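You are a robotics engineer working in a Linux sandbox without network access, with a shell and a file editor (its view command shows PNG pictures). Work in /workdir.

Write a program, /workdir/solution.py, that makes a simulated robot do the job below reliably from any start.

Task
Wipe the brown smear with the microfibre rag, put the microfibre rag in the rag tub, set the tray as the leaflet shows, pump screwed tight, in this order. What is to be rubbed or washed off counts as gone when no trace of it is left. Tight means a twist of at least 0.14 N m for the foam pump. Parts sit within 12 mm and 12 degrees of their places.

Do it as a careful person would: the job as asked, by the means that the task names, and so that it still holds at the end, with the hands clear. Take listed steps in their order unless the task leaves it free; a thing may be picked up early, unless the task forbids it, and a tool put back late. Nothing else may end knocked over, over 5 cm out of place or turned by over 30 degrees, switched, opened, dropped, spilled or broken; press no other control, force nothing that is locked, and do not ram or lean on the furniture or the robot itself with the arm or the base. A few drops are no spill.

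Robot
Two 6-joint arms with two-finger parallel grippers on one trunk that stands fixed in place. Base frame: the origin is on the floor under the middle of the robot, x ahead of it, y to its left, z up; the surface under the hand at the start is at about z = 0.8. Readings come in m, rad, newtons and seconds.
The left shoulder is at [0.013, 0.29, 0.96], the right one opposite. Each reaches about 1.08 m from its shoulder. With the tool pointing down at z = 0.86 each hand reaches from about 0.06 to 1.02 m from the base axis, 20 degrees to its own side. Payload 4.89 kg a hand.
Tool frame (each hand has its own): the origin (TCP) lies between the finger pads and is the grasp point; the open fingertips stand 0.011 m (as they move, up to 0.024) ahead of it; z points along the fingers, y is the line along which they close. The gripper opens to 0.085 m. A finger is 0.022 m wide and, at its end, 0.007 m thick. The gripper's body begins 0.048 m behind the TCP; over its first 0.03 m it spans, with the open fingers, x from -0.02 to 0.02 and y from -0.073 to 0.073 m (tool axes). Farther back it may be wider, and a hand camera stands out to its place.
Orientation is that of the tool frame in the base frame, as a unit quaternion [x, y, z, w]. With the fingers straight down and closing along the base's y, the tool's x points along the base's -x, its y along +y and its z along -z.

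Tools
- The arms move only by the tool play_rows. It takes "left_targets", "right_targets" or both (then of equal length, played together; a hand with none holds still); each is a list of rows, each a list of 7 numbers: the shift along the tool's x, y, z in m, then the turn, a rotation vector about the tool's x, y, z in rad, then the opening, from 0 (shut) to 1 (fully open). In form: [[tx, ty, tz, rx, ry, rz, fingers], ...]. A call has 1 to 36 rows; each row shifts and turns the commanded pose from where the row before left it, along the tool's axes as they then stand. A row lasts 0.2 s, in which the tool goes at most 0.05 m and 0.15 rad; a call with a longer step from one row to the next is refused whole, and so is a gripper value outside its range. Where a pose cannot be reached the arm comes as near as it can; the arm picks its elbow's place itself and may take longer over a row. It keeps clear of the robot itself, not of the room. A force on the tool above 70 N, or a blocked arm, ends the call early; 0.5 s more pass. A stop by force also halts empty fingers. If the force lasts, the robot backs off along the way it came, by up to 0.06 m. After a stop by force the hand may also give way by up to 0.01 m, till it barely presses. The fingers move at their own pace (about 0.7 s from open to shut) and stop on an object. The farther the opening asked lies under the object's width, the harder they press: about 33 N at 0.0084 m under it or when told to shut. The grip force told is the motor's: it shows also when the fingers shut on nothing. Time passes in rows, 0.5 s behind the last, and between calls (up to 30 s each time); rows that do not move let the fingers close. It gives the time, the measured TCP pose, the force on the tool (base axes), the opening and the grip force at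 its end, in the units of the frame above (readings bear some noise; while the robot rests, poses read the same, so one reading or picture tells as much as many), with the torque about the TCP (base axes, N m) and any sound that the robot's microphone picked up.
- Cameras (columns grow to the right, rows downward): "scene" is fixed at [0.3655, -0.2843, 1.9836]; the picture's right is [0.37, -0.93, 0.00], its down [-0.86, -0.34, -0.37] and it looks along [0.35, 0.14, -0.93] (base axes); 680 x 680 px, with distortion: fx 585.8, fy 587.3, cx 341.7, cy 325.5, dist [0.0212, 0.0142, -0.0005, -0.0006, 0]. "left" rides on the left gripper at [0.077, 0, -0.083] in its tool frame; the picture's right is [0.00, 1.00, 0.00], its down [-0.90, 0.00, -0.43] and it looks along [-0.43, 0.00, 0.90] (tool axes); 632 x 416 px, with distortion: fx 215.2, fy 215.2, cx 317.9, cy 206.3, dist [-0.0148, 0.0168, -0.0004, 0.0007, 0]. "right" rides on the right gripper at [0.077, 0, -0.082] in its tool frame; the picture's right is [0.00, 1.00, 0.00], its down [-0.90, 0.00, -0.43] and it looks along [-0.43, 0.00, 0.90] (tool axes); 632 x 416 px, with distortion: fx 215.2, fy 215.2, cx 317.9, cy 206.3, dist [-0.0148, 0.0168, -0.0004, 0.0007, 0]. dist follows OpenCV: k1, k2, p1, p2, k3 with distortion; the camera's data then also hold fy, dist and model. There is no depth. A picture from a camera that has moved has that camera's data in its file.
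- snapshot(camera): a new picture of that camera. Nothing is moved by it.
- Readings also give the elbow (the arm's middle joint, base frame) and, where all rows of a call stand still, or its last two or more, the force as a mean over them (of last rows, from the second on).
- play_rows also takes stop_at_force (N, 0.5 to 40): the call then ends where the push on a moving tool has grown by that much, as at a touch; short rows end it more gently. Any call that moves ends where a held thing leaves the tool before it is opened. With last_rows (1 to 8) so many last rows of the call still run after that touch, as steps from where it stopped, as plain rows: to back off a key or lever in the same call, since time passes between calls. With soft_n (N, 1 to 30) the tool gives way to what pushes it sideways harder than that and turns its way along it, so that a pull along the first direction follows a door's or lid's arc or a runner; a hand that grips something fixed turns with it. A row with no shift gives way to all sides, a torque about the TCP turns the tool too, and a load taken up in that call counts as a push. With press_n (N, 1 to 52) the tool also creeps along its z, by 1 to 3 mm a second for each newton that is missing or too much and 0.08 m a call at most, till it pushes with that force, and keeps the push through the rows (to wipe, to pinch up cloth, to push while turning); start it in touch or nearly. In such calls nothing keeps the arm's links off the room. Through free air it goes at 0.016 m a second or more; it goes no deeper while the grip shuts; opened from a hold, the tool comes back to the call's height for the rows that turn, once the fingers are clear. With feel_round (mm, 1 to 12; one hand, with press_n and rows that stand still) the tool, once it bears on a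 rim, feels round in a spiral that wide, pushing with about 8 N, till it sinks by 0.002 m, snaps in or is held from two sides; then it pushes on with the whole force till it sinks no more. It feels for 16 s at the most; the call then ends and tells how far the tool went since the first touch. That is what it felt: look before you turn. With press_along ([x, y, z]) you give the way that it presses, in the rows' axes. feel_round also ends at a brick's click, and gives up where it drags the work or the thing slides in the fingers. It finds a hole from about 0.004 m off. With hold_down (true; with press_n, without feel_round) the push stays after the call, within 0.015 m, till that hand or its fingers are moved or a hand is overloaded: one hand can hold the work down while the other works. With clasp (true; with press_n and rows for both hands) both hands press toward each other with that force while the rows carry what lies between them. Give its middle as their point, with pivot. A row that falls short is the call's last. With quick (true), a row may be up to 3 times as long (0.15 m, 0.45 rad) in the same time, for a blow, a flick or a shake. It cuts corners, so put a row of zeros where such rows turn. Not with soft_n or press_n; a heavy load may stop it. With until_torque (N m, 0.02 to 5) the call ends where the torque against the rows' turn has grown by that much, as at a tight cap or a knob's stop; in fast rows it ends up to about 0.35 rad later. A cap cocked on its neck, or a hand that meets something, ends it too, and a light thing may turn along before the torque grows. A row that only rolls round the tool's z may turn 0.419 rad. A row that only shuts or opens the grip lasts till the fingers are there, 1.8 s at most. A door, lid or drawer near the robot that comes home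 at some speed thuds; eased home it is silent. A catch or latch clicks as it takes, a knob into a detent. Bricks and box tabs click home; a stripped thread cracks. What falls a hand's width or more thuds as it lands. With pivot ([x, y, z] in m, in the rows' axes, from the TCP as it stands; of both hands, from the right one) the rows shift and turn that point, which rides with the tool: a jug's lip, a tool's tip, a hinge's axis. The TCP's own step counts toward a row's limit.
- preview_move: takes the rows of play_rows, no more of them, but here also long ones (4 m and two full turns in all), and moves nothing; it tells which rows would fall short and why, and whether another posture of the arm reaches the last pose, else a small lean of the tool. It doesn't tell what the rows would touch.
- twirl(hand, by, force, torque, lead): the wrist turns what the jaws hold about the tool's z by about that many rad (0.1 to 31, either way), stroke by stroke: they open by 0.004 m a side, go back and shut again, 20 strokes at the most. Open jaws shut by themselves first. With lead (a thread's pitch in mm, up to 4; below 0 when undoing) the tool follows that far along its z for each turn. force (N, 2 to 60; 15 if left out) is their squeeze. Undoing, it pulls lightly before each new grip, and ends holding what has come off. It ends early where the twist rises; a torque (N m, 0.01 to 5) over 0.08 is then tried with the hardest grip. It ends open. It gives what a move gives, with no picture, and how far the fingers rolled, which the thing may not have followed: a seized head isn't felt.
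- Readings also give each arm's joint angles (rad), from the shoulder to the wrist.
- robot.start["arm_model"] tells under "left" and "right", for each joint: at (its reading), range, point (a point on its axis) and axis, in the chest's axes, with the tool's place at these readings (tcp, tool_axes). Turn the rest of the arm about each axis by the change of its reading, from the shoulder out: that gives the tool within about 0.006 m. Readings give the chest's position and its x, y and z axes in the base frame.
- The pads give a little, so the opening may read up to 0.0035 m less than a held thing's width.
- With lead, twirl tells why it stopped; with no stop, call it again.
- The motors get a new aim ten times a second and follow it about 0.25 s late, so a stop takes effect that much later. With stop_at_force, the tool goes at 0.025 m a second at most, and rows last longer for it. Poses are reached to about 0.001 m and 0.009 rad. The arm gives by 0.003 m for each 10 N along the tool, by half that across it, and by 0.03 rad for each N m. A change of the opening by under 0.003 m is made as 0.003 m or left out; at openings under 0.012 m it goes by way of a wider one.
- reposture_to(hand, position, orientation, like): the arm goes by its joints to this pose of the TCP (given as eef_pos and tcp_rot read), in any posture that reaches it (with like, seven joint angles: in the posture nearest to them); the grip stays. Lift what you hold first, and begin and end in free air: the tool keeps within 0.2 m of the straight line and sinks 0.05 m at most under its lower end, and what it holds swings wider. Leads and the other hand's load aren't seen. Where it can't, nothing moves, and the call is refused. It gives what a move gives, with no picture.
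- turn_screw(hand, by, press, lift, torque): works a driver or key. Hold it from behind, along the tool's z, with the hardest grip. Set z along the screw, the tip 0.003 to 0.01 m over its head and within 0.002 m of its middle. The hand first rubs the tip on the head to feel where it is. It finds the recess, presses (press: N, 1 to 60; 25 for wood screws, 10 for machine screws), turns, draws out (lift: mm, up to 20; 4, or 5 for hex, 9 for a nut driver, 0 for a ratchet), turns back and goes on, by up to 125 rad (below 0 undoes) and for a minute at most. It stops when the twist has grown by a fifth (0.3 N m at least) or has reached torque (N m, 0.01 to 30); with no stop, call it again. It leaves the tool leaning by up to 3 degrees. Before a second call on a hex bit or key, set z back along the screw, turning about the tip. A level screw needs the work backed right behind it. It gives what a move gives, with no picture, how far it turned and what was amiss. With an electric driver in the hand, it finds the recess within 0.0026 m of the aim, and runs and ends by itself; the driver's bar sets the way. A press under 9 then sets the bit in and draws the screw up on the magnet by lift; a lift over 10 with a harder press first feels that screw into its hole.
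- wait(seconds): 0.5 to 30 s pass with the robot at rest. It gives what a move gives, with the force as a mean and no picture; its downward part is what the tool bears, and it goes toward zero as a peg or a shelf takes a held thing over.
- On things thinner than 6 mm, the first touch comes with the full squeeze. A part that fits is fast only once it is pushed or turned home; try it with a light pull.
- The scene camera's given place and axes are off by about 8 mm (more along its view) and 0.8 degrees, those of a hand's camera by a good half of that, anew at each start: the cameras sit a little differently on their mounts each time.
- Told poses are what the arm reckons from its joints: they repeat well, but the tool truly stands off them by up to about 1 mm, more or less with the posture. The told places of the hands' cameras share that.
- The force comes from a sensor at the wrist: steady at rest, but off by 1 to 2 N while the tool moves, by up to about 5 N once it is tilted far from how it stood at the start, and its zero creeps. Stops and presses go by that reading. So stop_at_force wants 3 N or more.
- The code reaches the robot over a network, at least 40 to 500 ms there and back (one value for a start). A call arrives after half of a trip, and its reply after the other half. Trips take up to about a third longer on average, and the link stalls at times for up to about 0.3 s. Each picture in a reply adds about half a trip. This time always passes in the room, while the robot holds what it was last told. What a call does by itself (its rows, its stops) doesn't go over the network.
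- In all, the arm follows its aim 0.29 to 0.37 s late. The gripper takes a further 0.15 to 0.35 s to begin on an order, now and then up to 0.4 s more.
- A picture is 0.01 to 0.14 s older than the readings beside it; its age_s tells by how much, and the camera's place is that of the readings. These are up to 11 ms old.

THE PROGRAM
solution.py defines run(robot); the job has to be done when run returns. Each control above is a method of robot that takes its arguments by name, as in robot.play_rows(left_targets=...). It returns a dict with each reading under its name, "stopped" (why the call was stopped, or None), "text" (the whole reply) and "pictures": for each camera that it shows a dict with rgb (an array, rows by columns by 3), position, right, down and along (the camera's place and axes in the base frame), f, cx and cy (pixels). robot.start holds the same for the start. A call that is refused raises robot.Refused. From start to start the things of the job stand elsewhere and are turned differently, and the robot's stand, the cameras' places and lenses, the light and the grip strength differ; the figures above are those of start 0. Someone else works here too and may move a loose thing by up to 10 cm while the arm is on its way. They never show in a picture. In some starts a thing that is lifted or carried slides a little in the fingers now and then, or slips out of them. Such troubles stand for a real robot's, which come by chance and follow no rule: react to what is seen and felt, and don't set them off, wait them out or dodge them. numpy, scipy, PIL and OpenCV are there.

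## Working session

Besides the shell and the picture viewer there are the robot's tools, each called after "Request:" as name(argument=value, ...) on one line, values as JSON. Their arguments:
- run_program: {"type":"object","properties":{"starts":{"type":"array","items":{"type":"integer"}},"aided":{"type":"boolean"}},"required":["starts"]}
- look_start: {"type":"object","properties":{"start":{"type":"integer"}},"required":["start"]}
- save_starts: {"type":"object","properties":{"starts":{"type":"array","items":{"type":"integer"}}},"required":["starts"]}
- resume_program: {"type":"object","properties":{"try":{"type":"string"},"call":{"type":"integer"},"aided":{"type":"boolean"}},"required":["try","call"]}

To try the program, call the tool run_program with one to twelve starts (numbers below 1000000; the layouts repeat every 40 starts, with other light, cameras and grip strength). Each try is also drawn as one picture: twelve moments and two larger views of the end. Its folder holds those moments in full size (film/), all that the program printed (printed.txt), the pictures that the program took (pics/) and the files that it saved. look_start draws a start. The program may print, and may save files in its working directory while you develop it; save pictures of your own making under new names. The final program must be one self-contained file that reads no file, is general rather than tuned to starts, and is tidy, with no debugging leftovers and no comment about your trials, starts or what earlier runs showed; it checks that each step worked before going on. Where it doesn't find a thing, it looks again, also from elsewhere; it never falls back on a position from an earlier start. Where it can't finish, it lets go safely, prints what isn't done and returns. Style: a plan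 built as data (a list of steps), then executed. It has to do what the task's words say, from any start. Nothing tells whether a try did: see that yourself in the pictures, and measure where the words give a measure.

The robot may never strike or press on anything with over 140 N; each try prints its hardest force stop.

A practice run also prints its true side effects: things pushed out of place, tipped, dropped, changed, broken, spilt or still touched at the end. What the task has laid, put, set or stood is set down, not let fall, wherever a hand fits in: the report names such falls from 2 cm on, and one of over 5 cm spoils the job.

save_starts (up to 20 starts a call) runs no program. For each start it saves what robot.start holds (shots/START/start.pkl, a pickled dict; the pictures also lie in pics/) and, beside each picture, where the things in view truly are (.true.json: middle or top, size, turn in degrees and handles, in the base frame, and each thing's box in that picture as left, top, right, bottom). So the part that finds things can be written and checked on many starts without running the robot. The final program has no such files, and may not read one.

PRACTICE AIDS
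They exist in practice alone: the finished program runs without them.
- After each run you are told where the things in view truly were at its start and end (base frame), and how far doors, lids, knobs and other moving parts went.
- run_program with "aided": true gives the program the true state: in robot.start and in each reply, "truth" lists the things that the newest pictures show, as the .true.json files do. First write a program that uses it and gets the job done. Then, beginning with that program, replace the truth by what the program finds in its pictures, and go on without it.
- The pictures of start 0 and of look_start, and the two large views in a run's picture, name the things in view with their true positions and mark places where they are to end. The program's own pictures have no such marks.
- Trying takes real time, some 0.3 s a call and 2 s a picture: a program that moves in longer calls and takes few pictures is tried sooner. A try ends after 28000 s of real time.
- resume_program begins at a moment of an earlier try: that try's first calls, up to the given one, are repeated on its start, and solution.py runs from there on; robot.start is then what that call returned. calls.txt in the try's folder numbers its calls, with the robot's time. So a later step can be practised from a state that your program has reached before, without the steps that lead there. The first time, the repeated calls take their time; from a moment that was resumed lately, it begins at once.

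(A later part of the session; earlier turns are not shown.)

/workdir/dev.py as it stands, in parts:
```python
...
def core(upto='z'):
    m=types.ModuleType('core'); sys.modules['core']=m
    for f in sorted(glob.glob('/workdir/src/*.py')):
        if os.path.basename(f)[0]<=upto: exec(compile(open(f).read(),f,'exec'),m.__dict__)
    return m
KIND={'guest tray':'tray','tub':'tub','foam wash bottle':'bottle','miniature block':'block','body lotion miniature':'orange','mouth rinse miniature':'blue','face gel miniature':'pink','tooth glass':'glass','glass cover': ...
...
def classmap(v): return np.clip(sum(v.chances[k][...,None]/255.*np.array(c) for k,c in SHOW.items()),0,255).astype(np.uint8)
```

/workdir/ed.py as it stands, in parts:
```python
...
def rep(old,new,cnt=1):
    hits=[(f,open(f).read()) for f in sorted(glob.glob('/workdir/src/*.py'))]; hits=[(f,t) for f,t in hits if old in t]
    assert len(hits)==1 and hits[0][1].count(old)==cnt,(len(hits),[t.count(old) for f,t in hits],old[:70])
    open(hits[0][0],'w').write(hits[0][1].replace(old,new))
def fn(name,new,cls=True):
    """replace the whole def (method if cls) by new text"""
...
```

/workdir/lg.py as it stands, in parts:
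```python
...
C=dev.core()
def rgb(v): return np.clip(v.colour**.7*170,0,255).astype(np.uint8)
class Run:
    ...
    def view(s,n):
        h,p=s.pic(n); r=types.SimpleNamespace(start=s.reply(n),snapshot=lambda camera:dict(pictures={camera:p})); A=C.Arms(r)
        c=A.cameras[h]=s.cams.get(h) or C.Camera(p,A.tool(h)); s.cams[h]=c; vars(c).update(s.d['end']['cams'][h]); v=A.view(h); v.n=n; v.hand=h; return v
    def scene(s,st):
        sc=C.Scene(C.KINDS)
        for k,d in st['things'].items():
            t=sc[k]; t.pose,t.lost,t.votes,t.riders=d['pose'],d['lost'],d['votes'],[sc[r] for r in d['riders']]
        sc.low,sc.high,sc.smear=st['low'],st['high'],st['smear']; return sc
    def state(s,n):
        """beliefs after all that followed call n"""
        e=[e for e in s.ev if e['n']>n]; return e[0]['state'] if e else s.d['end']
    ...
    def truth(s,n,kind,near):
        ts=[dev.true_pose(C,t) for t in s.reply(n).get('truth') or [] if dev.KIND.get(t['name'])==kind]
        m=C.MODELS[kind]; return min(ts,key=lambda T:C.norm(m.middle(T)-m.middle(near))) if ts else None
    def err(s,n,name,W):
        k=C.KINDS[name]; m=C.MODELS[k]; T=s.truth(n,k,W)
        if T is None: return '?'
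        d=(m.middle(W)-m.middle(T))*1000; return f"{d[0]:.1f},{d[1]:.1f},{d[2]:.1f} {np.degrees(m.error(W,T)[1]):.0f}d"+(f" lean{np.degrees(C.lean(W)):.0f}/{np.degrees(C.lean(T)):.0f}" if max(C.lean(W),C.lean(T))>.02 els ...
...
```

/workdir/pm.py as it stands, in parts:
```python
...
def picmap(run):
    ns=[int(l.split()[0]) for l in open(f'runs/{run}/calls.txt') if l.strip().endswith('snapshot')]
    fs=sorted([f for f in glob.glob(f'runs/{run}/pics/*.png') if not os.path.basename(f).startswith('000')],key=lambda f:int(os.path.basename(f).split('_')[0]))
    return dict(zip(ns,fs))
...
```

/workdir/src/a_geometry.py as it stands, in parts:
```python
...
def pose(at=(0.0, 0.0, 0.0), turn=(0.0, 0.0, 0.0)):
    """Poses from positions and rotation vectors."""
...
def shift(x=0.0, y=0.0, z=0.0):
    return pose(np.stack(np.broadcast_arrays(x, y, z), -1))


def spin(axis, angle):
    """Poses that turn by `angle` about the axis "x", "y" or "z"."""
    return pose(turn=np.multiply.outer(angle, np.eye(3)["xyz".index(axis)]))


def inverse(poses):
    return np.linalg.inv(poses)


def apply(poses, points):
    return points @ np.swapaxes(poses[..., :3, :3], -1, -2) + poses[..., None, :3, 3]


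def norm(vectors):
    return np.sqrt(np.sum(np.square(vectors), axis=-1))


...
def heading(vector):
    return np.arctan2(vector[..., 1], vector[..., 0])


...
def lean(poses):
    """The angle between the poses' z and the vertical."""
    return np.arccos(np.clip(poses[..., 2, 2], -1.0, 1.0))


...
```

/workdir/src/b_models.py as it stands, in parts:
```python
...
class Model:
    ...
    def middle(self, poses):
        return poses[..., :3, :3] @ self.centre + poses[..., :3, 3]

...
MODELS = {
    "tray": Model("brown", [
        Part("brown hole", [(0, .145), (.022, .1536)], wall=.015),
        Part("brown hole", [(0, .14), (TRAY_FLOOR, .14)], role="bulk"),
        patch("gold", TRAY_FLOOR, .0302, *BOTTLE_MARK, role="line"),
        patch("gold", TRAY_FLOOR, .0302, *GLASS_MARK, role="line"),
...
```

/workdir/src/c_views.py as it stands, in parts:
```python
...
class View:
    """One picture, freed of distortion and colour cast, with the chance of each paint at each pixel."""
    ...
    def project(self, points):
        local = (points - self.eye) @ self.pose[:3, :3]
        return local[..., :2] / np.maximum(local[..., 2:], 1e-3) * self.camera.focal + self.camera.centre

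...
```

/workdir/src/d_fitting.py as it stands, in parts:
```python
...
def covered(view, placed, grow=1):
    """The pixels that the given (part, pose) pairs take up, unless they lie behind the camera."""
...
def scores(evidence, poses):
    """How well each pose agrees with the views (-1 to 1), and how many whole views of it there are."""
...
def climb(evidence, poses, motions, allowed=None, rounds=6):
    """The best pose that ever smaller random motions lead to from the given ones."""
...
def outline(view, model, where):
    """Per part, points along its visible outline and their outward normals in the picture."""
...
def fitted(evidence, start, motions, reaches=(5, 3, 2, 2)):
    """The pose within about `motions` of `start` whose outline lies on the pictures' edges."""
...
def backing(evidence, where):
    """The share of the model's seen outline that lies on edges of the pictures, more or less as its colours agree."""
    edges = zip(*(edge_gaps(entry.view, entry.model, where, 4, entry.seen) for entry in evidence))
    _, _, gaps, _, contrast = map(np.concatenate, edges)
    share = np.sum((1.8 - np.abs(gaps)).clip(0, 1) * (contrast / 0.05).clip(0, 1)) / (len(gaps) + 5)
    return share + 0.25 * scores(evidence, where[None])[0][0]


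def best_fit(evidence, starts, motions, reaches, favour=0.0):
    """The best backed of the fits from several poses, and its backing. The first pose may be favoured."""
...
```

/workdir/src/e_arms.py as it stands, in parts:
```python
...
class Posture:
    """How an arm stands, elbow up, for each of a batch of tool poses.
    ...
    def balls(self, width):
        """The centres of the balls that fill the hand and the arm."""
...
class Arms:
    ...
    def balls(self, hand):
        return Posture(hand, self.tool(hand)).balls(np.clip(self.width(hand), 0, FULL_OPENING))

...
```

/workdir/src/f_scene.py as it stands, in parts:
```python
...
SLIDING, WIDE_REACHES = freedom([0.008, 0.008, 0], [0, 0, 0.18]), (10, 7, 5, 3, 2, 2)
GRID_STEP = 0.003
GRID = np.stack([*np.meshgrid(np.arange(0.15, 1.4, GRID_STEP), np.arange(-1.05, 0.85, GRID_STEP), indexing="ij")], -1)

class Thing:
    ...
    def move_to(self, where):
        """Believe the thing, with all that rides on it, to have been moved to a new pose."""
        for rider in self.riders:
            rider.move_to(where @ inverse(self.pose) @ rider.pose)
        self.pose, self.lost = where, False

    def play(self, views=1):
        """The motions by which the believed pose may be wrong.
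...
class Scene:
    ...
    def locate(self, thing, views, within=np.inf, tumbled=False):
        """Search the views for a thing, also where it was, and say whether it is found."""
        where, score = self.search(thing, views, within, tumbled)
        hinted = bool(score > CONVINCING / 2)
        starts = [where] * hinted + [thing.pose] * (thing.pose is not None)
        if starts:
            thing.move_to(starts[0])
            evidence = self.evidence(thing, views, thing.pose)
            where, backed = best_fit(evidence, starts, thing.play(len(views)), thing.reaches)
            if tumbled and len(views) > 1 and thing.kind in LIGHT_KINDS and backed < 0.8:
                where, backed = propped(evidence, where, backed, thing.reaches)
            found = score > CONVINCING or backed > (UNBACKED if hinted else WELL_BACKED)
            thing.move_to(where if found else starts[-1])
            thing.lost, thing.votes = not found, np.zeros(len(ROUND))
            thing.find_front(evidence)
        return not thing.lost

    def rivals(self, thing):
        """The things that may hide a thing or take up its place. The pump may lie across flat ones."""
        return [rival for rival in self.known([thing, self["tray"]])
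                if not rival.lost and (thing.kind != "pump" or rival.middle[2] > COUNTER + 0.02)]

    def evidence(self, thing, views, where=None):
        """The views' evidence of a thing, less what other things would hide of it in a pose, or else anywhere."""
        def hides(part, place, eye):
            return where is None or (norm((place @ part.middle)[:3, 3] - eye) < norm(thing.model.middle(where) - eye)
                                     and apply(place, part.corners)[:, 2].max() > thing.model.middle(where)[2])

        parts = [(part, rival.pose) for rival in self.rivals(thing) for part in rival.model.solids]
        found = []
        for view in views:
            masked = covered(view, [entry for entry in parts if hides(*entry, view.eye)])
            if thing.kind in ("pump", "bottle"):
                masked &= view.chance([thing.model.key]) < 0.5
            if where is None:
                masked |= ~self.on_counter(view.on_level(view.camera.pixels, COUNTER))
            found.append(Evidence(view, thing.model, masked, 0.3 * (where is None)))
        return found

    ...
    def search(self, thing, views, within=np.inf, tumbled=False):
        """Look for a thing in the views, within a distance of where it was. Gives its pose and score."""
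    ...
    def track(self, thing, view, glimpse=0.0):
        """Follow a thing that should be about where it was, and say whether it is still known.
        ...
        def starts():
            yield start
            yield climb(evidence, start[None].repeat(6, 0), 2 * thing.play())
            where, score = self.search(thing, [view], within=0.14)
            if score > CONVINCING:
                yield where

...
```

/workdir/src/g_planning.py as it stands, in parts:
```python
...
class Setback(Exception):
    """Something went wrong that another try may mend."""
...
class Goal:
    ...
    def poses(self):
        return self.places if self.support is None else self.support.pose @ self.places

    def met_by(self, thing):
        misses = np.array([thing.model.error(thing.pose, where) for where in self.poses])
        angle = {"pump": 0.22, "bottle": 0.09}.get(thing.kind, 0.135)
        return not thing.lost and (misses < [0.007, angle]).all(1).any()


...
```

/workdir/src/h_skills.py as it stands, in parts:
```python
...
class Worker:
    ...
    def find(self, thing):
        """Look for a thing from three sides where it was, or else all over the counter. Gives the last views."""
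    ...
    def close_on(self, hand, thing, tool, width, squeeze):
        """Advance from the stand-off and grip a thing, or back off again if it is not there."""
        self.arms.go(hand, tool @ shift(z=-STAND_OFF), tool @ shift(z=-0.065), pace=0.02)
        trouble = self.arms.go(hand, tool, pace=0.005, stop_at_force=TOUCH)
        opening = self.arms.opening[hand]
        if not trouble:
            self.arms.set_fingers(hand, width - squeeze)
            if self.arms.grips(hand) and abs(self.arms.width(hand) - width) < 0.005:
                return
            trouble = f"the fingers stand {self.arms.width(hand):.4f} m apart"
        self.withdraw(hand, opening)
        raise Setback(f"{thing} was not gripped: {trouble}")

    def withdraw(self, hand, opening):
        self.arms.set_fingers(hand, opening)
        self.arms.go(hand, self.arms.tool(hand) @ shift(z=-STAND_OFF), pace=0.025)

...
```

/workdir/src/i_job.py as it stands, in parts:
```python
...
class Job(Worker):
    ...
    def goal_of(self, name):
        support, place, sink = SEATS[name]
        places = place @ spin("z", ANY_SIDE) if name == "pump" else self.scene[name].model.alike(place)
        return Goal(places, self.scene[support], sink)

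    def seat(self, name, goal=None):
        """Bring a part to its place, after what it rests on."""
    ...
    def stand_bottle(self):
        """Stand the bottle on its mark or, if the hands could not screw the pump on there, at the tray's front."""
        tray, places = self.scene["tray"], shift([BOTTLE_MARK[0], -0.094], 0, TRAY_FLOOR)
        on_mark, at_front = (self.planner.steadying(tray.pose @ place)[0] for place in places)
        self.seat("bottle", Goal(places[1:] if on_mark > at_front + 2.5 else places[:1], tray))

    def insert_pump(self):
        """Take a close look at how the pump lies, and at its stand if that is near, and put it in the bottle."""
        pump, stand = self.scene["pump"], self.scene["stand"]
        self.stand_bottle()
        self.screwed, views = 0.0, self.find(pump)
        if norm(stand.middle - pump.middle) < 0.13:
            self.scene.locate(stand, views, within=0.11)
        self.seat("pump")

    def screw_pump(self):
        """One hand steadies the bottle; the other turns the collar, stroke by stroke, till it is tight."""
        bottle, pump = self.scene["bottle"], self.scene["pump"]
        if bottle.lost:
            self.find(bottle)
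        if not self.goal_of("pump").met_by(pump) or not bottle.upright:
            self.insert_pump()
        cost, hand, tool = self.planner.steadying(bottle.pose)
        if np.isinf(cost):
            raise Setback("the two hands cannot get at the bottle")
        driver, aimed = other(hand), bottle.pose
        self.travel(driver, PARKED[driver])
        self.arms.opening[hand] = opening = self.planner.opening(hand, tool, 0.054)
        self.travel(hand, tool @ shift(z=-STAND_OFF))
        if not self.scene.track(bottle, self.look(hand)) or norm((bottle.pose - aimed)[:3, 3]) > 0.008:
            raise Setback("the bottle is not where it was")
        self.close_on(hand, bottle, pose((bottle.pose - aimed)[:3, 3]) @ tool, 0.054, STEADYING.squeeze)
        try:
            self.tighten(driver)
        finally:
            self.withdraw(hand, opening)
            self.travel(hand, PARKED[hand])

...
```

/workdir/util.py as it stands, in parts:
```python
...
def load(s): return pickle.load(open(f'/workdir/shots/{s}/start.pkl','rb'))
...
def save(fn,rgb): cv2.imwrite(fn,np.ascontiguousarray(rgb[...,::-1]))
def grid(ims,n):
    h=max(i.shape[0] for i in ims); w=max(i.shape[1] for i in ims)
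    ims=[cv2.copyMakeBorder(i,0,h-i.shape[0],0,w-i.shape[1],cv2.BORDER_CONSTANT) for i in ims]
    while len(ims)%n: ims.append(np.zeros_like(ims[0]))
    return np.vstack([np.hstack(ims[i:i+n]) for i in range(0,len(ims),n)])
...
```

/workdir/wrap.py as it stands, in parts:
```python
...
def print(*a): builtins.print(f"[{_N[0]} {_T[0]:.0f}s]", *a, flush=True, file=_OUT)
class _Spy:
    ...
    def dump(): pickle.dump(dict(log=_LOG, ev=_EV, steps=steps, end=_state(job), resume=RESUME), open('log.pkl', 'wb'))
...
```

```bash
cd /workdir && cat > t62.py <<'E'
import os; os.environ['OMP_NUM_THREADS']='1'
from lg import *
import json,pm,copy
R=Run('054_start2105')
for e in R.ev:
    if 125<=e['n']<=145 and e['what']!='view': print(e['n'],e['what'],e['thing'],R.err(e['n'],e['thing'],e['after']))
sn=[n for n in sorted(R.log) if R.log[n]['name']=='snapshot' and 125<n<145]; print(sn,[R.log[n]['kw'] for n in sn])
for n in sn: R.view(n)
m=pm.picmap('053_start2105')
def fview(c,width=.08):
    f=m[c]; h='left' if 'left' in f else 'right'; p=json.load(open(f[:-3]+'json')); p['rgb']=cv2.imread(f)[...,::-1].copy()
    cam=R.cams[h]; told=C.pose(p['position'],C.Rotation.from_matrix(np.array([p['right'],p['down'],p['along']]).T).as_rotvec())
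    tool=told@C.inverse(cam.told_mount)
    return C.View(cam,p,tool,np.c_[C.Posture(h,tool).balls(width),C.BALL_RADII][C.IN_OWN_PICTURE])
st=R.state(130)
if __name__=='__main__':
  v=fview(129)
  ims=[rgb(v),dev.classmap(v)]
  for k in range(6):
    sc=R.scene(st); b=sc['bottle']; b0=b.pose.copy()
    ev=sc.evidence(b,[v],b.pose)
    f=C.fitted(ev,b.pose,b.play(),b.reaches)
    sc.track(b,v); print(b0[:3,3],f[:3,3],C.backing(ev,f),C.scores(ev,f[None]),'->',b.pose[:3,3],C.backing(ev,b.pose))
  for d in np.arange(-.02,.031,.005):
    W=C.shift(d*.72,-d*.69)@b0; f=C.fitted(ev,W,b.play(),b.reaches); print(round(d,3),round(C.backing(ev,W),2),C.scores(ev,W[None])[0].round(2),f[:3,3],round(C.backing(ev,f),2))
  im=cv2.resize(rgb(v),None,fx=2,fy=2)
  for W,c in ((b0,(255,0,0)),(C.shift(.0137,-.013)@b0,(0,0,255))):
    for part,pts,_ in C.outline(v,b.model,W):
        for a in (v.project(C.apply(W,pts))+.5)*2-.5: cv2.circle(im,(int(a[0]),int(a[1])),1,c,-1)
  save('v/a.png',np.hstack([im[100:750,400:900],cv2.resize(dev.classmap(v),None,fx=2,fy=2)[100:750,400:900]]))
E
python t62.py
```

```text
125 track_in_hand pump -1.1,0.4,-0.6 6d
125 track bottle 0.6,0.2,0.5 2d
125 track bottle -0.5,-1.1,0.5 2d
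130 track pump 0.5,0.4,-2.5 5d
133 track bottle 0.9,-1.6,0.5 2d
138 track pump -1.0,0.9,-2.5 5d
[130, 133, 138] [{'camera': 'right'}, {'camera': 'left'}, {'camera': 'right'}]
[ 0.8435 -0.1131  0.804 ] [ 0.8426 -0.115   0.804 ] 0.7203136486261226 (array([0.6474]), array([0.9175])) -> [ 0.8426 -0.115   0.804 ] 0.7203136486261226
[ 0.8435 -0.1131  0.804 ] [ 0.8426 -0.115   0.804 ] 0.7203136486261226 (array([0.6474]), array([0.9175])) -> [ 0.8426 -0.115   0.804 ] 0.7203136486261226
[ 0.8435 -0.1131  0.804 ] [ 0.8426 -0.115   0.804 ] 0.7203136486261226 (array([0.6474]), array([0.9175])) -> [ 0.8426 -0.115   0.804 ] 0.7203136486261226
[ 0.8435 -0.1131  0.804 ] [ 0.8426 -0.115   0.804 ] 0.7203136486261226 (array([0.6474]), array([0.9175])) -> [ 0.8426 -0.115   0.804 ] 0.7203136486261226
[ 0.8435 -0.1131  0.804 ] [ 0.8426 -0.115   0.804 ] 0.7203136486261226 (array([0.6474]), array([0.9175])) -> [ 0.8426 -0.115   0.804 ] 0.7203136486261226
[ 0.8435 -0.1131  0.804 ] [ 0.8426 -0.115   0.804 ] 0.7203136486261226 (array([0.6474]), array([0.9175])) -> [ 0.8426 -0.115   0.804 ] 0.7203136486261226
-0.02 0.43 [0.33] [ 0.8304 -0.1002  0.804 ] 0.47
-0.015 0.49 [0.38] [ 0.8325 -0.1028  0.804 ] 0.49
-0.01 0.45 [0.45] [ 0.8361 -0.1071  0.804 ] 0.47
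-0.005 0.31 [0.51] [ 0.8403 -0.1127  0.804 ] 0.7
0.0 0.24 [0.58] [ 0.8426 -0.115   0.804 ] 0.72
0.005 0.43 [0.66] [ 0.846  -0.1178  0.804 ] 0.66
0.01 0.38 [0.72] [ 0.8464 -0.1181  0.804 ] 0.64
0.015 0.42 [0.71] [ 0.8527 -0.1228  0.804 ] 0.45
0.02 0.5 [0.69] [ 0.8582 -0.1269  0.804 ] 0.5
0.025 0.55 [0.67] [ 0.8606 -0.1294  0.804 ] 0.54
0.03 0.48 [0.61] [ 0.8653 -0.1333  0.804 ] 0.51
```

View /workdir/v/a.png

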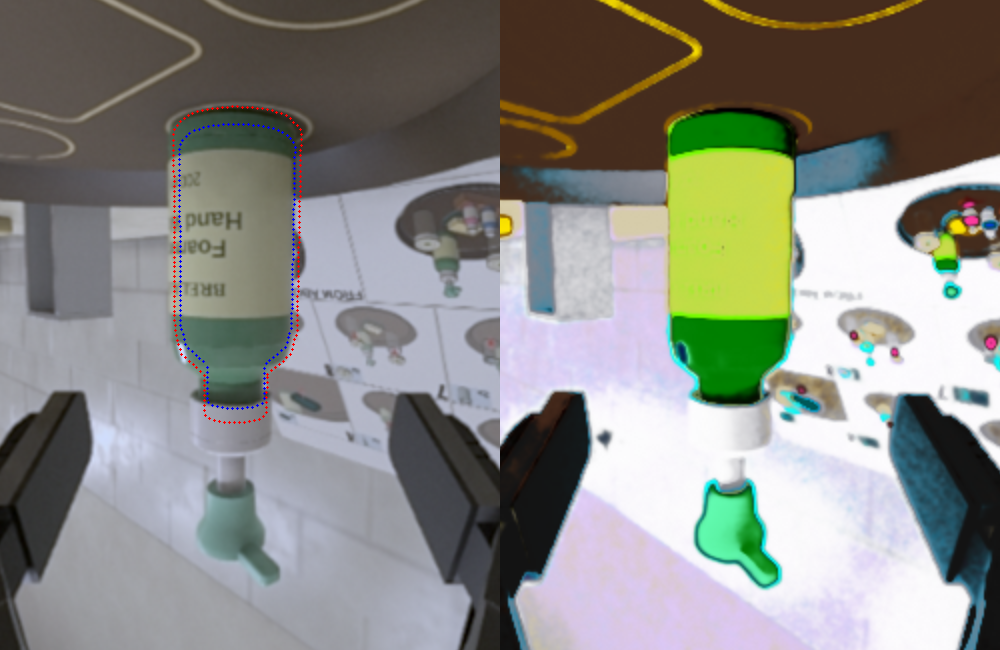

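```bash
cd /workdir && nproc && free -g | head -2 && ls -d runs/*/log.pkl | sed 's/runs.//;s/_start.*//' | uniq -c | tr '\n' ' '; cat ed.py; sed -n 1,194p src/b_models.py | grep -n "bottle\|pump" 
```

```text
2
               total        used        free      shared  buff/cache   available
Mem:               3           0           3           0           0           3
      2 014       4 015       4 016       4 017       4 018       4 019      10 020       4 021       8 022       4 023      11 024       1 025       8 026       8 027       8 028       8 029       8 030       8 031       8 035       8 036       1 037       8 038       1 039       1 040       1 041       1 042       1 043       1 044       1 045       8 046       1 047       1 048       1 049       1 051       1 054 import glob
def rep(old,new,cnt=1):
    hits=[(f,open(f).read()) for f in sorted(glob.glob('/workdir/src/*.py'))]; hits=[(f,t) for f,t in hits if old in t]
    assert len(hits)==1 and hits[0][1].count(old)==cnt,(len(hits),[t.count(old) for f,t in hits],old[:70])
    open(hits[0][0],'w').write(hits[0][1].replace(old,new))
def fn(name,new,cls=True):
    """replace the whole def (method if cls) by new text"""
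    import re
    ind='    ' if cls else ''
    hits=[(f,open(f).read()) for f in sorted(glob.glob('/workdir/src/*.py'))]; hits=[(f,t) for f,t in hits if f'\n{ind}def {name}(' in t]
    assert len(hits)==1 and hits[0][1].count(f'\n{ind}def {name}(')==1,(name,len(hits)); f,t=hits[0]
    a=t.index(f'\n{ind}def {name}(')+1; m=re.search(r'\n+(?= {0,%d}\S)'%len(ind),t[a:]); b=a+m.start() if m else len(t.rstrip('\n'))
    open(f,'w').write(t[:a]+new.strip('\n')+t[b:] if new.strip() else t[:a].rstrip('\n')+t[b:])
160:    "bottle": Model("green", [
164:    "pump": Model("mint", [
```

```bash
cd /workdir && sed -n 150,194p src/b_models.py; cat > reg.py <<'E'
"""regression of track on logged events: python reg.py tag 'glob' [kinds]"""
import os; os.environ['OMP_NUM_THREADS']='1'
from lg import *
import time
tag=sys.argv[1]; kinds=sys.argv[3].split(',') if len(sys.argv)>3 else None
out={}
for d in sorted(f for g in sys.argv[2].split(',') for f in glob.glob(f'runs/{g}/log.pkl')):
    name=d.split('/')[1]; R=Run(name); cache={}
    first=min(e['n'] for e in R.ev) if R.ev else 0
    for i,e in enumerate(R.ev):
        if e['what']!='track' or (kinds and C.KINDS[e['thing']] not in kinds): continue
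        n=max(m for m in R.log if m<=e['n'] and R.log[m]['name']=='snapshot')
        if n!=e['n'] or n<first: continue
        W0=e['state']['things'][e['thing']]['pose']; k=C.KINDS[e['thing']]
        if k not in dev.KIND.values(): continue
        T=R.truth(n,k,e['after'])
        if T is None: continue
        try:
            if n not in cache: cache={n:R.view(n)}
        except Exception as x: continue
        v=cache[n]; m=C.MODELS[k]
        for j,off in enumerate(((0,0),(.004,0),(-.002,.0035),(-.002,-.0035))):
            sc=R.scene(e['state']); t=sc[e['thing']]; C.RANDOM=np.random.default_rng(j)
            t.move_to(C.shift(*off)@t.pose); t.lost=e['state']['things'][e['thing']]['lost']
            t0=time.process_time(); ok=sc.track(t,v)
            out[name,i,j]=(n,e['thing'],ok,C.norm((m.middle(t.pose)-m.middle(T))[:2]),C.norm((m.middle(C.shift(*off)@W0)-m.middle(T))[:2]),time.process_time()-t0)
pickle.dump(out,open(f'reg_{tag}.pkl','wb')); print(len(out))
E
time python reg.py old_b '03[0-8]_*,046_*,054_*' bottle,pump
```

```text
        Part("blue", [(0, .008), (.044, .015)], (.099, .059), wall=.007),
        Part("blue", [(0, .008), (.004, .008)], (.099, .059), role="bulk")], symmetry=2, count=400),
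    "leaflet": Model("white", [
        box("white", (0, -.211, 0), (.003, .211, .309), spin("y", 0.515)),
        box("white card steel counter", (.006, -.211, 0), (.19, .211, .002), role="bulk"),
        box("white card steel counter", (0, -.211, 0), (.002, .211, .268), shift(.188) @ spin("y", -0.13), "bulk")],
        symmetry=1, count=900),
    "stand": Model("steel", [box("steel white card murk", low, high) for low, high in (
        ((-.0245, -.0275, .099), (.0245, .0275, .102)), ((-.0245, -.0275, 0), (.0245, -.0245, .102)),
        ((-.0245, .0245, 0), (.0245, .0275, .102)), ((-.0295, -.0295, 0), (.0295, .0295, .003)))], symmetry=2),
    "bottle": Model("green", [
        Part("green label", [(0, .0247), (.003, .027), (.087, .027), (.0964, .0246), (.1056, .015)]),
        Part("green", [(.1056, .0141), (.1245, .0141)], wall=.003)],
        symmetry=1, rests=[LYING], label=(.027, .016, .078, 109.5)),
    "pump": Model("mint", [
        Part("tube glass", [(0, .0022), (.07, .0022)]),
        Part("white card", [(.069, .004), (.078, .009), (.093, .009)]),
        Part("white card", [(.093, .0183), (.1145, .0183), (.119, .012)]),
        Part("white card", [(.119, .0063), (.137, .0063)]),
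        Part("mint", [(.137, .0103), (.151, .0115)]),
        Part("mint", [(.151, .0115), (.157, .0157), (.162, .0145), (.165, .009)]),
        Part("mint", [(-.0345, .004), (-.01, .005)], at=shift(z=NOZZLE_HEIGHT) @ LYING)],
        symmetry=1, rests=[spin("y", np.radians(-78)), spin("x", np.radians(93)), spin("x", np.radians(-93))]),
    "dish": Model("teal", [
        Part("teal", [(0, .006), (.014, .009), (.016, .008)], (.0185, .03), wall=.004),
        Part("teal", [(0, .005), (DISH_FLOOR, .005)], (.0185, .03), role="bulk")], symmetry=2, count=300),
    "soap": Model("yellow", [
        Part("yellow", [(0, .0015), (.0013, .0045), (.0045, .0058), (.017, .0058), (.0205, .0045), (.0218, .0015)],
             (.013, .024))], symmetry=2, rests=[LYING], count=140),
    "glass": Model("glass", [Part("glass murk tube", [(0, .0223), (.085, .0258)], wall=.003)], rests=[spin("y", 1.53)]),
    "cover": Model("leaf", [
        Part("card white", [(0, .029), (.016, .029)], role="bulk"),
        patch("card white", .016, .029), patch("leaf", .0162, .0079),
        patch("leaf", .0162, .0177, role="line")]),
    "block": Model("wood", [box("wood", (-.021, -.0625, 0), (.021, .0625, .024))]
                   + [patch("hole wood brown black", .024, .0142, y=k * HOLE_PITCH) for k in (-1, 0, 1)],
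                   symmetry=2, rests=[LYING, spin("x", np.pi / 2)], count=300),
    "orange": miniature("orange", 115.5), "blue": miniature("blue", 113.5), "pink": miniature("pink", 111.5),
}
OPEN_PADS = Model("black", [
    Part("black steel murk", profile, core, shift(z=z) @ spin("x", side * np.pi / 2), role)
    for side in (-1, 1) for profile, core, z, role in (
        ([(.0426, .005), (.0496, .005)], (.006, .015), -.0094, "solid"),
        ([(.047, .001), (.06, .001)], (.012, .02), -.012, "bulk"),
        ([(.04, .001), (.06, .001)], (.014, .01), -.033, "bulk"))], count=8)
the bottle is 0.012 m from where it was
the pump is 0.036 m from where it was
the pump is 0.036 m from where it was
the pump is 0.034 m from where it was
the pump is 0.032 m from where it was
the pump is 0.012 m from where it was
the pump is 0.013 m from where it was
the pump is 0.145 m from where it was
the pump is 0.144 m from where it was
the pump is 0.142 m from where it was
the pump is 0.144 m from where it was
the bottle is 0.027 m from where it was
the bottle is 0.012 m from where it was
the bottle is 0.015 m from where it was
the bottle is 0.014 m from where it was
3320
real	5m27.292s
user	5m28.110s
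sys	0m0.989s
```

```bash
cd /workdir && cat > regs.py <<'E'
import pickle,sys,numpy as np
tags=sys.argv[1:]; D=[pickle.load(open(f'reg_{t}.pkl','rb')) for t in tags]
keys=[k for k in D[0] if all(k in d for d in D)]
kinds=sorted({D[0][k][1].split()[-1] for k in keys})
for kind in kinds:
  for j in (0,1):
    ks=[k for k in keys if D[0][k][1].split()[-1]==kind and (k[2]>0)==j]
    s=f'{kind:10s} off={j} n={len(ks):4d}'
    for d in D:
        ok=np.array([d[k][2] for k in ks]); e=np.array([d[k][3] for k in ks])*1000
        s+=f' | lost {np.sum(~ok):3d} med {np.median(e[ok]):.1f} >3:{np.sum(e[ok]>3):3d} >5:{np.sum(e[ok]>5):3d} >9:{np.sum(e[ok]>9):3d} t {np.mean([d[k][5] for k in ks]):.2f}'
    print(s)
if len(D)==1:
    for k in keys:
        r=D[0][k]
        if r[2] and r[3]>.007 and k[2]==0: print(k,r[:3],round(r[3]*1000,1),round(r[4]*1000,1))
E
python regs.py old_b
```

```text
bottle     off=0 n= 344 | lost   0 med 1.0 >3:  9 >5:  4 >9:  0 t 0.02
bottle     off=1 n=1032 | lost  10 med 2.1 >3:334 >5:134 >9:  3 t 0.04
pump       off=0 n= 486 | lost 207 med 1.1 >3:  8 >5:  2 >9:  1 t 0.09
pump       off=1 n=1458 | lost 678 med 2.0 >3:203 >5: 32 >9:  7 t 0.09
('038_start1412', 70, 0) (106, 'pump', True) 10.1 9.5
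```

```bash
cd /workdir && cp -r src src_bak52 && python - <<'E'
from ed import *
rep("""            yield start
            yield climb(""","""            yield start
            yield from pose(0.005 * SPOKES[::30]) @ start
            yield climb(""")
rep("""        parts = [(part, rival.pose) for rival in self.rivals(thing) for part in rival.model.solids]
        found = []
        for view in views:
            masked = covered(view, [entry for entry in parts if hides(*entry, view.eye)])
""","""        found = []
        for view in views:
            masked = covered(view, [(part, rival.pose) for rival in self.rivals(thing) for part in rival.model.solids
                                    if hides(part, rival.pose, view.eye)
                                    or (thing.kind == "bottle" and rival in thing.riders)])
""")
E
python t62.py | tail -17; time python reg.py new_b '03[0-8]_*,046_*,054_*' bottle,pump | tail -20;  python regs.py old_b new_b
```

```text
[ 0.8435 -0.1131  0.804 ] [ 0.8426 -0.115   0.804 ] 0.792991486370764 (array([0.7459]), array([0.8469])) -> [ 0.8426 -0.115   0.804 ] 0.792991486370764
[ 0.8435 -0.1131  0.804 ] [ 0.8426 -0.115   0.804 ] 0.792991486370764 (array([0.7459]), array([0.8469])) -> [ 0.8426 -0.115   0.804 ] 0.792991486370764
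[ 0.8435 -0.1131  0.804 ] [ 0.8426 -0.115   0.804 ] 0.792991486370764 (array([0.7459]), array([0.8469])) -> [ 0.8426 -0.115   0.804 ] 0.792991486370764
[ 0.8435 -0.1131  0.804 ] [ 0.8426 -0.115   0.804 ] 0.792991486370764 (array([0.7459]), array([0.8469])) -> [ 0.8426 -0.115   0.804 ] 0.792991486370764
[ 0.8435 -0.1131  0.804 ] [ 0.8426 -0.115   0.804 ] 0.792991486370764 (array([0.7459]), array([0.8469])) -> [ 0.8426 -0.115   0.804 ] 0.792991486370764
[ 0.8435 -0.1131  0.804 ] [ 0.8426 -0.115   0.804 ] 0.792991486370764 (array([0.7459]), array([0.8469])) -> [ 0.8426 -0.115   0.804 ] 0.792991486370764
-0.02 0.44 [0.48] [ 0.8306 -0.1004  0.804 ] 0.51
-0.015 0.55 [0.55] [ 0.8326 -0.1029  0.804 ] 0.55
-0.01 0.51 [0.62] [ 0.8361 -0.1072  0.804 ] 0.52
-0.005 0.35 [0.65] [ 0.8403 -0.1128  0.804 ] 0.78
0.0 0.26 [0.69] [ 0.8426 -0.115   0.804 ] 0.79
0.005 0.48 [0.76] [ 0.846  -0.1178  0.804 ] 0.71
0.01 0.41 [0.8] [ 0.8464 -0.118   0.804 ] 0.7
0.015 0.44 [0.76] [ 0.8527 -0.1228  0.804 ] 0.47
0.02 0.46 [0.69] [ 0.8576 -0.1265  0.804 ] 0.46
0.025 0.5 [0.64] [ 0.8618 -0.1301  0.804 ] 0.57
0.03 0.49 [0.55] [ 0.8656 -0.1334  0.804 ] 0.54
the pump is 0.036 m from where it was
the pump is 0.036 m from where it was
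the pump is 0.034 m from where it was
the pump is 0.032 m from where it was
the pump is 0.013 m from where it was
the pump is 0.145 m from where it was
the pump is 0.144 m from where it was
the pump is 0.142 m from where it was
the pump is 0.144 m from where it was
the bottle is 0.015 m from where it was
the bottle is 0.014 m from where it was
3320
bottle     off=0 n= 344 | lost   0 med 1.0 >3:  9 >5:  4 >9:  0 t 0.02 | lost   0 med 1.0 >3:  9 >5:  4 >9:  0 t 0.02
bottle     off=1 n=1032 | lost  10 med 2.1 >3:334 >5:134 >9:  3 t 0.04 | lost   0 med 2.0 >3:318 >5:129 >9:  0 t 0.02
pump       off=0 n= 486 | lost 207 med 1.1 >3:  8 >5:  2 >9:  1 t 0.09 | lost 206 med 1.1 >3:  9 >5:  2 >9:  1 t 0.14
pump       off=1 n=1458 | lost 678 med 2.0 >3:203 >5: 32 >9:  7 t 0.09 | lost 636 med 1.9 >3:173 >5: 16 >9:  5 t 0.14
real	6m33.285s
user	6m34.512s
sys	0m0.776s
```

```bash
cd /workdir && cat > t63.py <<'E'
from t62 import *
st=R.state(138)
for cs in ((198,200,202),):
  vs=[fview(c) for c in cs]
  ims=[]
  for k,off in enumerate(((0,0),(.003,0),(0,.004),(-.003,-.003),(.01,0),(0,.019))):
    sc=R.scene(st); b,p=sc['bottle'],sc['pump']; C.RANDOM=np.random.default_rng(k)
    b.move_to(C.shift(*off)@b.pose); b.lost=True
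    ok=sc.locate(b,vs,tumbled=True); print('bottle',ok,b.pose[:3,3],round(C.lean(b.pose),2),C.heading(b.pose[:3,0]))
    p.pose=C.shift(*off)@b.pose@C.shift(z=.021)@C.spin('z',k); p.lost=True
    print('  search',sc.search(p,vs,tumbled=True)[1])
    ok=sc.locate(p,vs,tumbled=True); print('  pump',ok,p.pose[:3,3],round(C.lean(p.pose),2),C.heading(p.pose[:3,0]),C.backing(sc.evidence(p,vs,p.pose),p.pose))
    if k==0:
      for v in vs:
        im=cv2.resize(rgb(v),None,fx=1.5,fy=1.5)
        for t in (b,p):
          for part,pts,_ in C.outline(v,t.model,t.pose):
            for a in (v.project(C.apply(t.pose,pts))+.5)*1.5-.5: cv2.circle(im,(int(a[0]),int(a[1])),1,(255,0,0),-1)
        ims.append(im[:,200:750])
  save('v/a.png',grid(ims,3))
E
python t63.py | tail -18
```

```text
bottle True [ 0.8449 -0.1153  0.804 ] 0.0 0.060149064292621145
  search 0.06325113643040181
  pump True [ 0.8449 -0.116   0.8256] 0.01 -1.3710024391251583 0.5792510397453626
bottle True [ 0.8461 -0.115   0.804 ] 0.0 0.060149064292621145
  search 0.06841281358450105
  pump False [ 0.8491 -0.115   0.825 ] 0.0 -1.2436855483151523 0.3504567125616478
bottle True [ 0.845  -0.1158  0.804 ] 0.0 0.08497303093310668
  search 0.055507027811837195
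  pump True [ 0.8444 -0.1165  0.8265] 0.02 -1.3707013230083473 0.5837411312872287
bottle True [ 0.8432 -0.1154  0.804 ] 0.0 0.1648688194131158
  search 0.07496548683332607
  pump False [ 0.8402 -0.1184  0.825 ] 0.0 -1.5824267459840913 0.22849924727673734
bottle True [ 0.8436 -0.1153  0.804 ] 0.0 0.16753642234149707
  search 0.06639251825633075
  pump False [ 0.8536 -0.1153  0.825 ] 0.0 -1.103357918681378 0.25670001347208626
bottle True [ 0.8463 -0.1186  0.8081] 0.04 0.02537434276764402
  search 0.040769841581230204
  pump False [ 0.846  -0.0987  0.8291] 0.04 1.2896412644705624 0.19930350563145294
```

View /workdir/v/a.png

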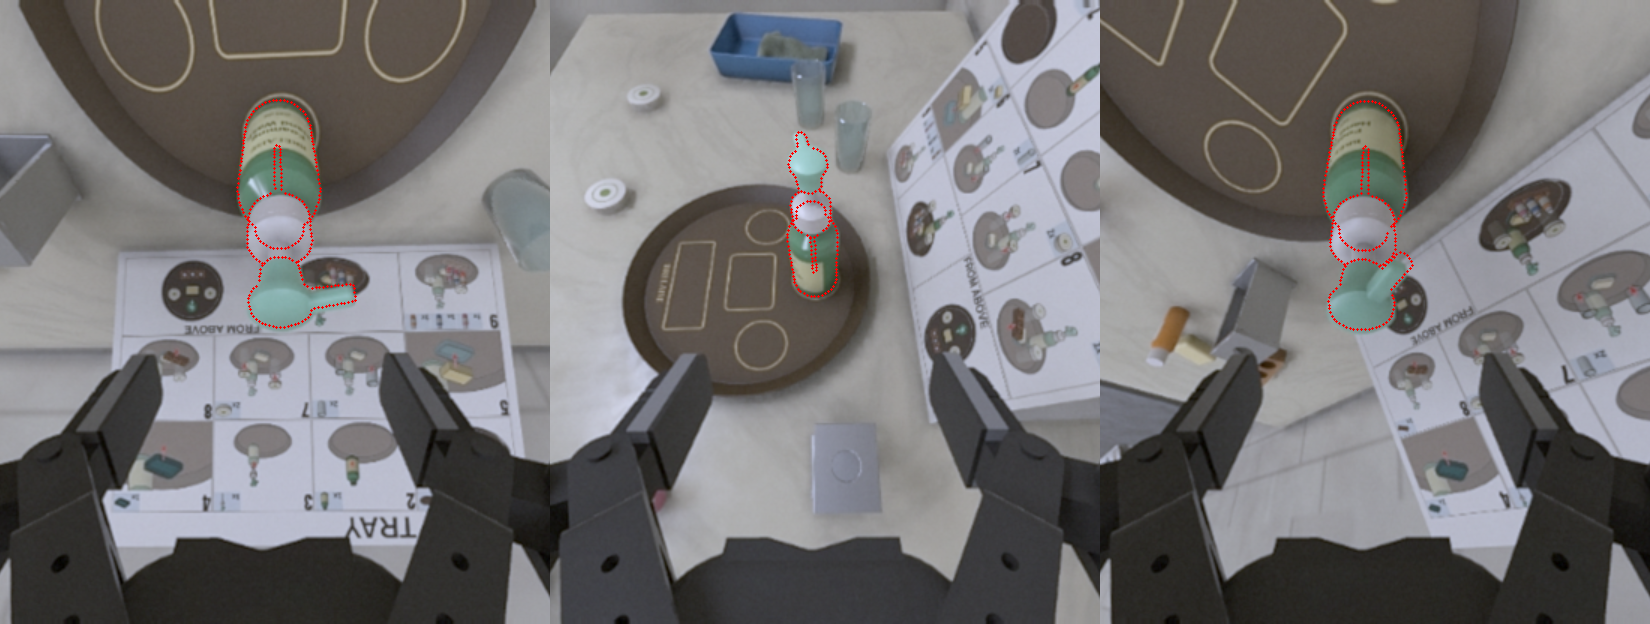

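```bash
cd /workdir && python - <<'E'
from ed import *
rep("""            yield start
            yield from pose(0.005 * SPOKES[::30]) @ start
            yield climb(""","""            yield start
            yield from NEARBY @ start
            yield climb(""")
rep("""GRID_STEP = 0.003
""","""NEARBY = pose(0.005 * SPOKES[::30])
GRID_STEP = 0.003
""")
rep("""        starts = [where] * hinted + [thing.pose] * (thing.pose is not None)
        if starts:
            thing.move_to(starts[0])
            evidence = self.evidence(thing, views, thing.pose)
            where, backed = best_fit(evidence, starts, thing.play(len(views)), thing.reaches)
""","""        starts = [where] * hinted + [thing.pose] * (thing.pose is not None)
        if starts:
            thing.move_to(starts[0])
            evidence = self.evidence(thing, views, thing.pose)
            guesses = starts if hinted else [*starts, *NEARBY @ thing.pose]
            where, backed = best_fit(evidence, guesses, thing.play(len(views)), thing.reaches)
""")
rep("""        self.withdraw(hand, opening)
        raise Setback(f"{thing} was not gripped: {trouble}")
""","""        self.withdraw(hand, opening)
        thing.lost = True
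        raise Setback(f"{thing} was not gripped: {trouble}")
""")
fn("insert_pump",'''
    def insert_pump(self):
        """Take a close look at how the pump lies, and at its stand if that is near, and put it in the bottle."""
        pump, stand = self.scene["pump"], self.scene["stand"]
        self.stand_bottle()
        views = self.find(pump)
        if norm(stand.middle - pump.middle) < 0.13:
            self.scene.locate(stand, views, within=0.11)
        if not self.goal_of("pump").met_by(pump):
            self.screwed = 0.0
            self.seat("pump")

    def find_bottle(self):
        """Measure the bottle afresh. A pump that was put into it is looked for there first."""
        bottle, pump = self.scene["bottle"], self.scene["pump"]
        views = self.find(bottle)
        if pump in bottle.riders:
            pump.move_to(self.goal_of("pump").poses[0] @ spin("z", heading((inverse(bottle.pose) @ pump.pose)[:3, 0])))
            pump.lost = True
            self.scene.locate(pump, views)
''')
rep("""        if bottle.lost:
            self.find(bottle)
        if not self.goal_of""","""        if bottle.lost or pump.lost:
            self.find_bottle()
        if not self.goal_of""")
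rep("""> 0.008:
            raise Setback("the bottle is not where it was")""","""> 0.008:
            bottle.lost = True
            raise Setback("the bottle is not where it was")""")
E
python t63.py | tail -18
```

```text
bottle True [ 0.8449 -0.1153  0.804 ] 0.0 0.060149064292621145
  search 0.06325113643040181
  pump True [ 0.847  -0.1147  0.8269] 0.01 -1.3011993205725212 0.6109131561443487
bottle True [ 0.8461 -0.115   0.804 ] 0.0 0.060149064292621145
  search 0.06841281358450105
  pump True [ 0.8448 -0.116   0.8257] 0.01 -1.3483780465940662 0.5769260899741607
bottle True [ 0.845  -0.1158  0.804 ] 0.0 0.08497303093310668
  search 0.055507027811837195
  pump True [ 0.8444 -0.1165  0.8265] 0.02 -1.3707013230083473 0.5837411312872287
bottle True [ 0.8432 -0.1154  0.804 ] 0.0 0.1648688194131158
  search 0.07496548683332607
  pump True [ 0.8453 -0.1159  0.8256] 0.01 -1.3730198899629371 0.570765136080244
bottle True [ 0.8436 -0.1153  0.804 ] 0.0 0.16753642234149707
  search 0.06639251825633075
  pump True [ 0.845  -0.1147  0.8268] 0.01 -1.3128313264691702 0.6539361167934687
bottle True [ 0.8463 -0.1186  0.8081] 0.04 0.02537434276764402
  search 0.040769841581230204
  pump False [ 0.846  -0.0987  0.8291] 0.04 1.2896412644705624 0.19930350563145294
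```

```bash
cd /workdir && python - <<'E'
from ed import *
rep("""            guesses = starts if hinted else [*starts, *NEARBY @ thing.pose]
            where, backed = best_fit(evidence, guesses, thing.play(len(views)), thing.reaches)
""","""            where, backed = best_fit(evidence, [*starts, *NEARBY @ thing.pose], thing.play(len(views)), thing.reaches)
""")
E
cat > t64.py <<'E'
from t62 import *
st=R.state(138)
vs=[fview(c) for c in (198,200,202)]
for k in range(10):
    off=(.012+.004*k)*np.array([np.cos(2.4*k),np.sin(2.4*k)])
    sc=R.scene(st); b,p=sc['bottle'],sc['pump']; C.RANDOM=np.random.default_rng(k)
    b.move_to(C.shift(*off)@b.pose); b.lost=True
    ok=sc.locate(b,vs,tumbled=True); s=f'{ok} {b.pose[:3,3]} {C.lean(b.pose):.2f} {C.backing(sc.evidence(b,vs,b.pose),b.pose):.2f}'
    p.pose=b.pose@C.shift(z=.021)@C.spin('z',k); p.lost=True
    ok=sc.locate(p,vs); print(s,'| pump',ok,p.pose[:3,3],round(C.lean(p.pose),2),round(C.heading(p.pose[:3,0]),2),round(C.backing(sc.evidence(p,vs,p.pose),p.pose),2))
E
python t64.py | tail -10
```

```text
True [ 0.8454 -0.1163  0.804 ] 0.00 0.70 | pump True [ 0.8448 -0.1156  0.8262] 0.0 -1.36 0.64
True [ 0.8453 -0.1162  0.804 ] 0.00 0.72 | pump True [ 0.845  -0.1155  0.8258] 0.0 -1.37 0.6
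True [ 0.8454 -0.1162  0.804 ] 0.00 0.71 | pump True [ 0.8452 -0.1158  0.826 ] 0.0 -1.35 0.6
True [ 0.845  -0.1151  0.804 ] 0.00 0.76 | pump True [ 0.8449 -0.1159  0.8258] 0.01 -1.36 0.59
True [ 0.8455 -0.1156  0.804 ] 0.00 0.76 | pump True [ 0.845  -0.1158  0.826 ] 0.0 -1.37 0.6
True [ 0.8444 -0.1155  0.804 ] 0.00 0.73 | pump True [ 0.8453 -0.1156  0.826 ] 0.0 -1.37 0.6
True [ 0.8447 -0.1153  0.804 ] 0.00 0.75 | pump True [ 0.8457 -0.1149  0.8268] 0.01 -1.29 0.64
True [ 0.8461 -0.1151  0.804 ] 0.00 0.67 | pump True [ 0.8448 -0.1161  0.8258] 0.01 -1.37 0.6
True [ 0.8453 -0.1163  0.804 ] 0.00 0.70 | pump True [ 0.8451 -0.1161  0.8259] 0.01 -1.37 0.59
True [ 0.846  -0.1152  0.804 ] 0.00 0.68 | pump True [ 0.8445 -0.1159  0.8256] 0.01 -1.36 0.58
```

```bash
cd /workdir && sed -i "s#for f in sorted(glob.glob('/workdir/src/\*.py')):#for f in sorted(glob.glob(os.environ.get('SRC','/workdir/src')+'/*.py')):#" dev.py && grep -n "SRC" dev.py && (SRC=/workdir/src_bak52 python reg.py old_o '036_*,038_*,046_*' glass,cover,dish,soap,block,orange,blue,pink,tray,tub > o1.txt 2>&1 & python reg.py new_o '036_*,038_*,046_*' glass,cover,dish,soap,block,orange,blue,pink,tray,tub > o2.txt 2>&1; wait); python regs.py old_o new_o
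```

```text
6:    for f in sorted(glob.glob(os.environ.get('SRC','/workdir/src')+'/*.py')):
block      off=0 n= 130 | lost   3 med 0.8 >3:  9 >5:  2 >9:  2 t 0.04 | lost   3 med 0.8 >3:  9 >5:  1 >9:  1 t 0.05
block      off=1 n= 390 | lost  11 med 1.3 >3: 56 >5: 13 >9:  3 t 0.06 | lost   9 med 1.3 >3: 49 >5: 13 >9:  3 t 0.06
cover      off=0 n= 301 | lost   0 med 0.6 >3:  0 >5:  0 >9:  0 t 0.02 | lost   0 med 0.6 >3:  0 >5:  0 >9:  0 t 0.02
cover      off=1 n= 903 | lost   0 med 0.8 >3:  6 >5:  0 >9:  0 t 0.02 | lost   0 med 0.8 >3:  6 >5:  0 >9:  0 t 0.02
dish       off=0 n=  77 | lost   0 med 0.8 >3:  1 >5:  0 >9:  0 t 0.02 | lost   0 med 0.9 >3:  2 >5:  0 >9:  0 t 0.01
dish       off=1 n= 231 | lost   0 med 1.5 >3: 34 >5:  6 >9:  1 t 0.03 | lost   0 med 1.6 >3: 40 >5: 11 >9:  2 t 0.02
glass      off=0 n= 217 | lost   3 med 0.8 >3:  1 >5:  0 >9:  0 t 0.02 | lost   3 med 0.8 >3:  1 >5:  0 >9:  0 t 0.03
glass      off=1 n= 651 | lost 148 med 1.1 >3: 53 >5: 14 >9: 10 t 0.07 | lost   9 med 0.9 >3: 23 >5:  1 >9:  0 t 0.04
miniature  off=0 n= 370 | lost   0 med 0.7 >3:  0 >5:  0 >9:  0 t 0.02 | lost   0 med 0.7 >3:  0 >5:  0 >9:  0 t 0.02
miniature  off=1 n=1110 | lost   9 med 1.0 >3: 70 >5: 13 >9:  2 t 0.04 | lost   0 med 1.0 >3: 51 >5:  7 >9:  1 t 0.03
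soap       off=0 n= 110 | lost   0 med 0.9 >3:  0 >5:  0 >9:  0 t 0.01 | lost   0 med 0.9 >3:  0 >5:  0 >9:  0 t 0.01
soap       off=1 n= 330 | lost   0 med 1.1 >3: 30 >5:  5 >9:  0 t 0.01 | lost   0 med 1.1 >3: 33 >5:  9 >9:  3 t 0.01
tray       off=0 n= 190 | lost   0 med 0.7 >3:  0 >5:  0 >9:  0 t 0.04 | lost   0 med 0.7 >3:  0 >5:  0 >9:  0 t 0.04
tray       off=1 n= 570 | lost   0 med 0.7 >3:  4 >5:  0 >9:  0 t 0.04 | lost   0 med 0.7 >3:  4 >5:  0 >9:  0 t 0.04
tub        off=0 n=  98 | lost   0 med 1.1 >3:  1 >5:  0 >9:  0 t 0.05 | lost   0 med 1.1 >3:  1 >5:  0 >9:  0 t 0.06
tub        off=1 n= 294 | lost   0 med 1.2 >3: 13 >5:  0 >9:  0 t 0.05 | lost   0 med 1.2 >3: 13 >5:  0 >9:  0 t 0.06
```

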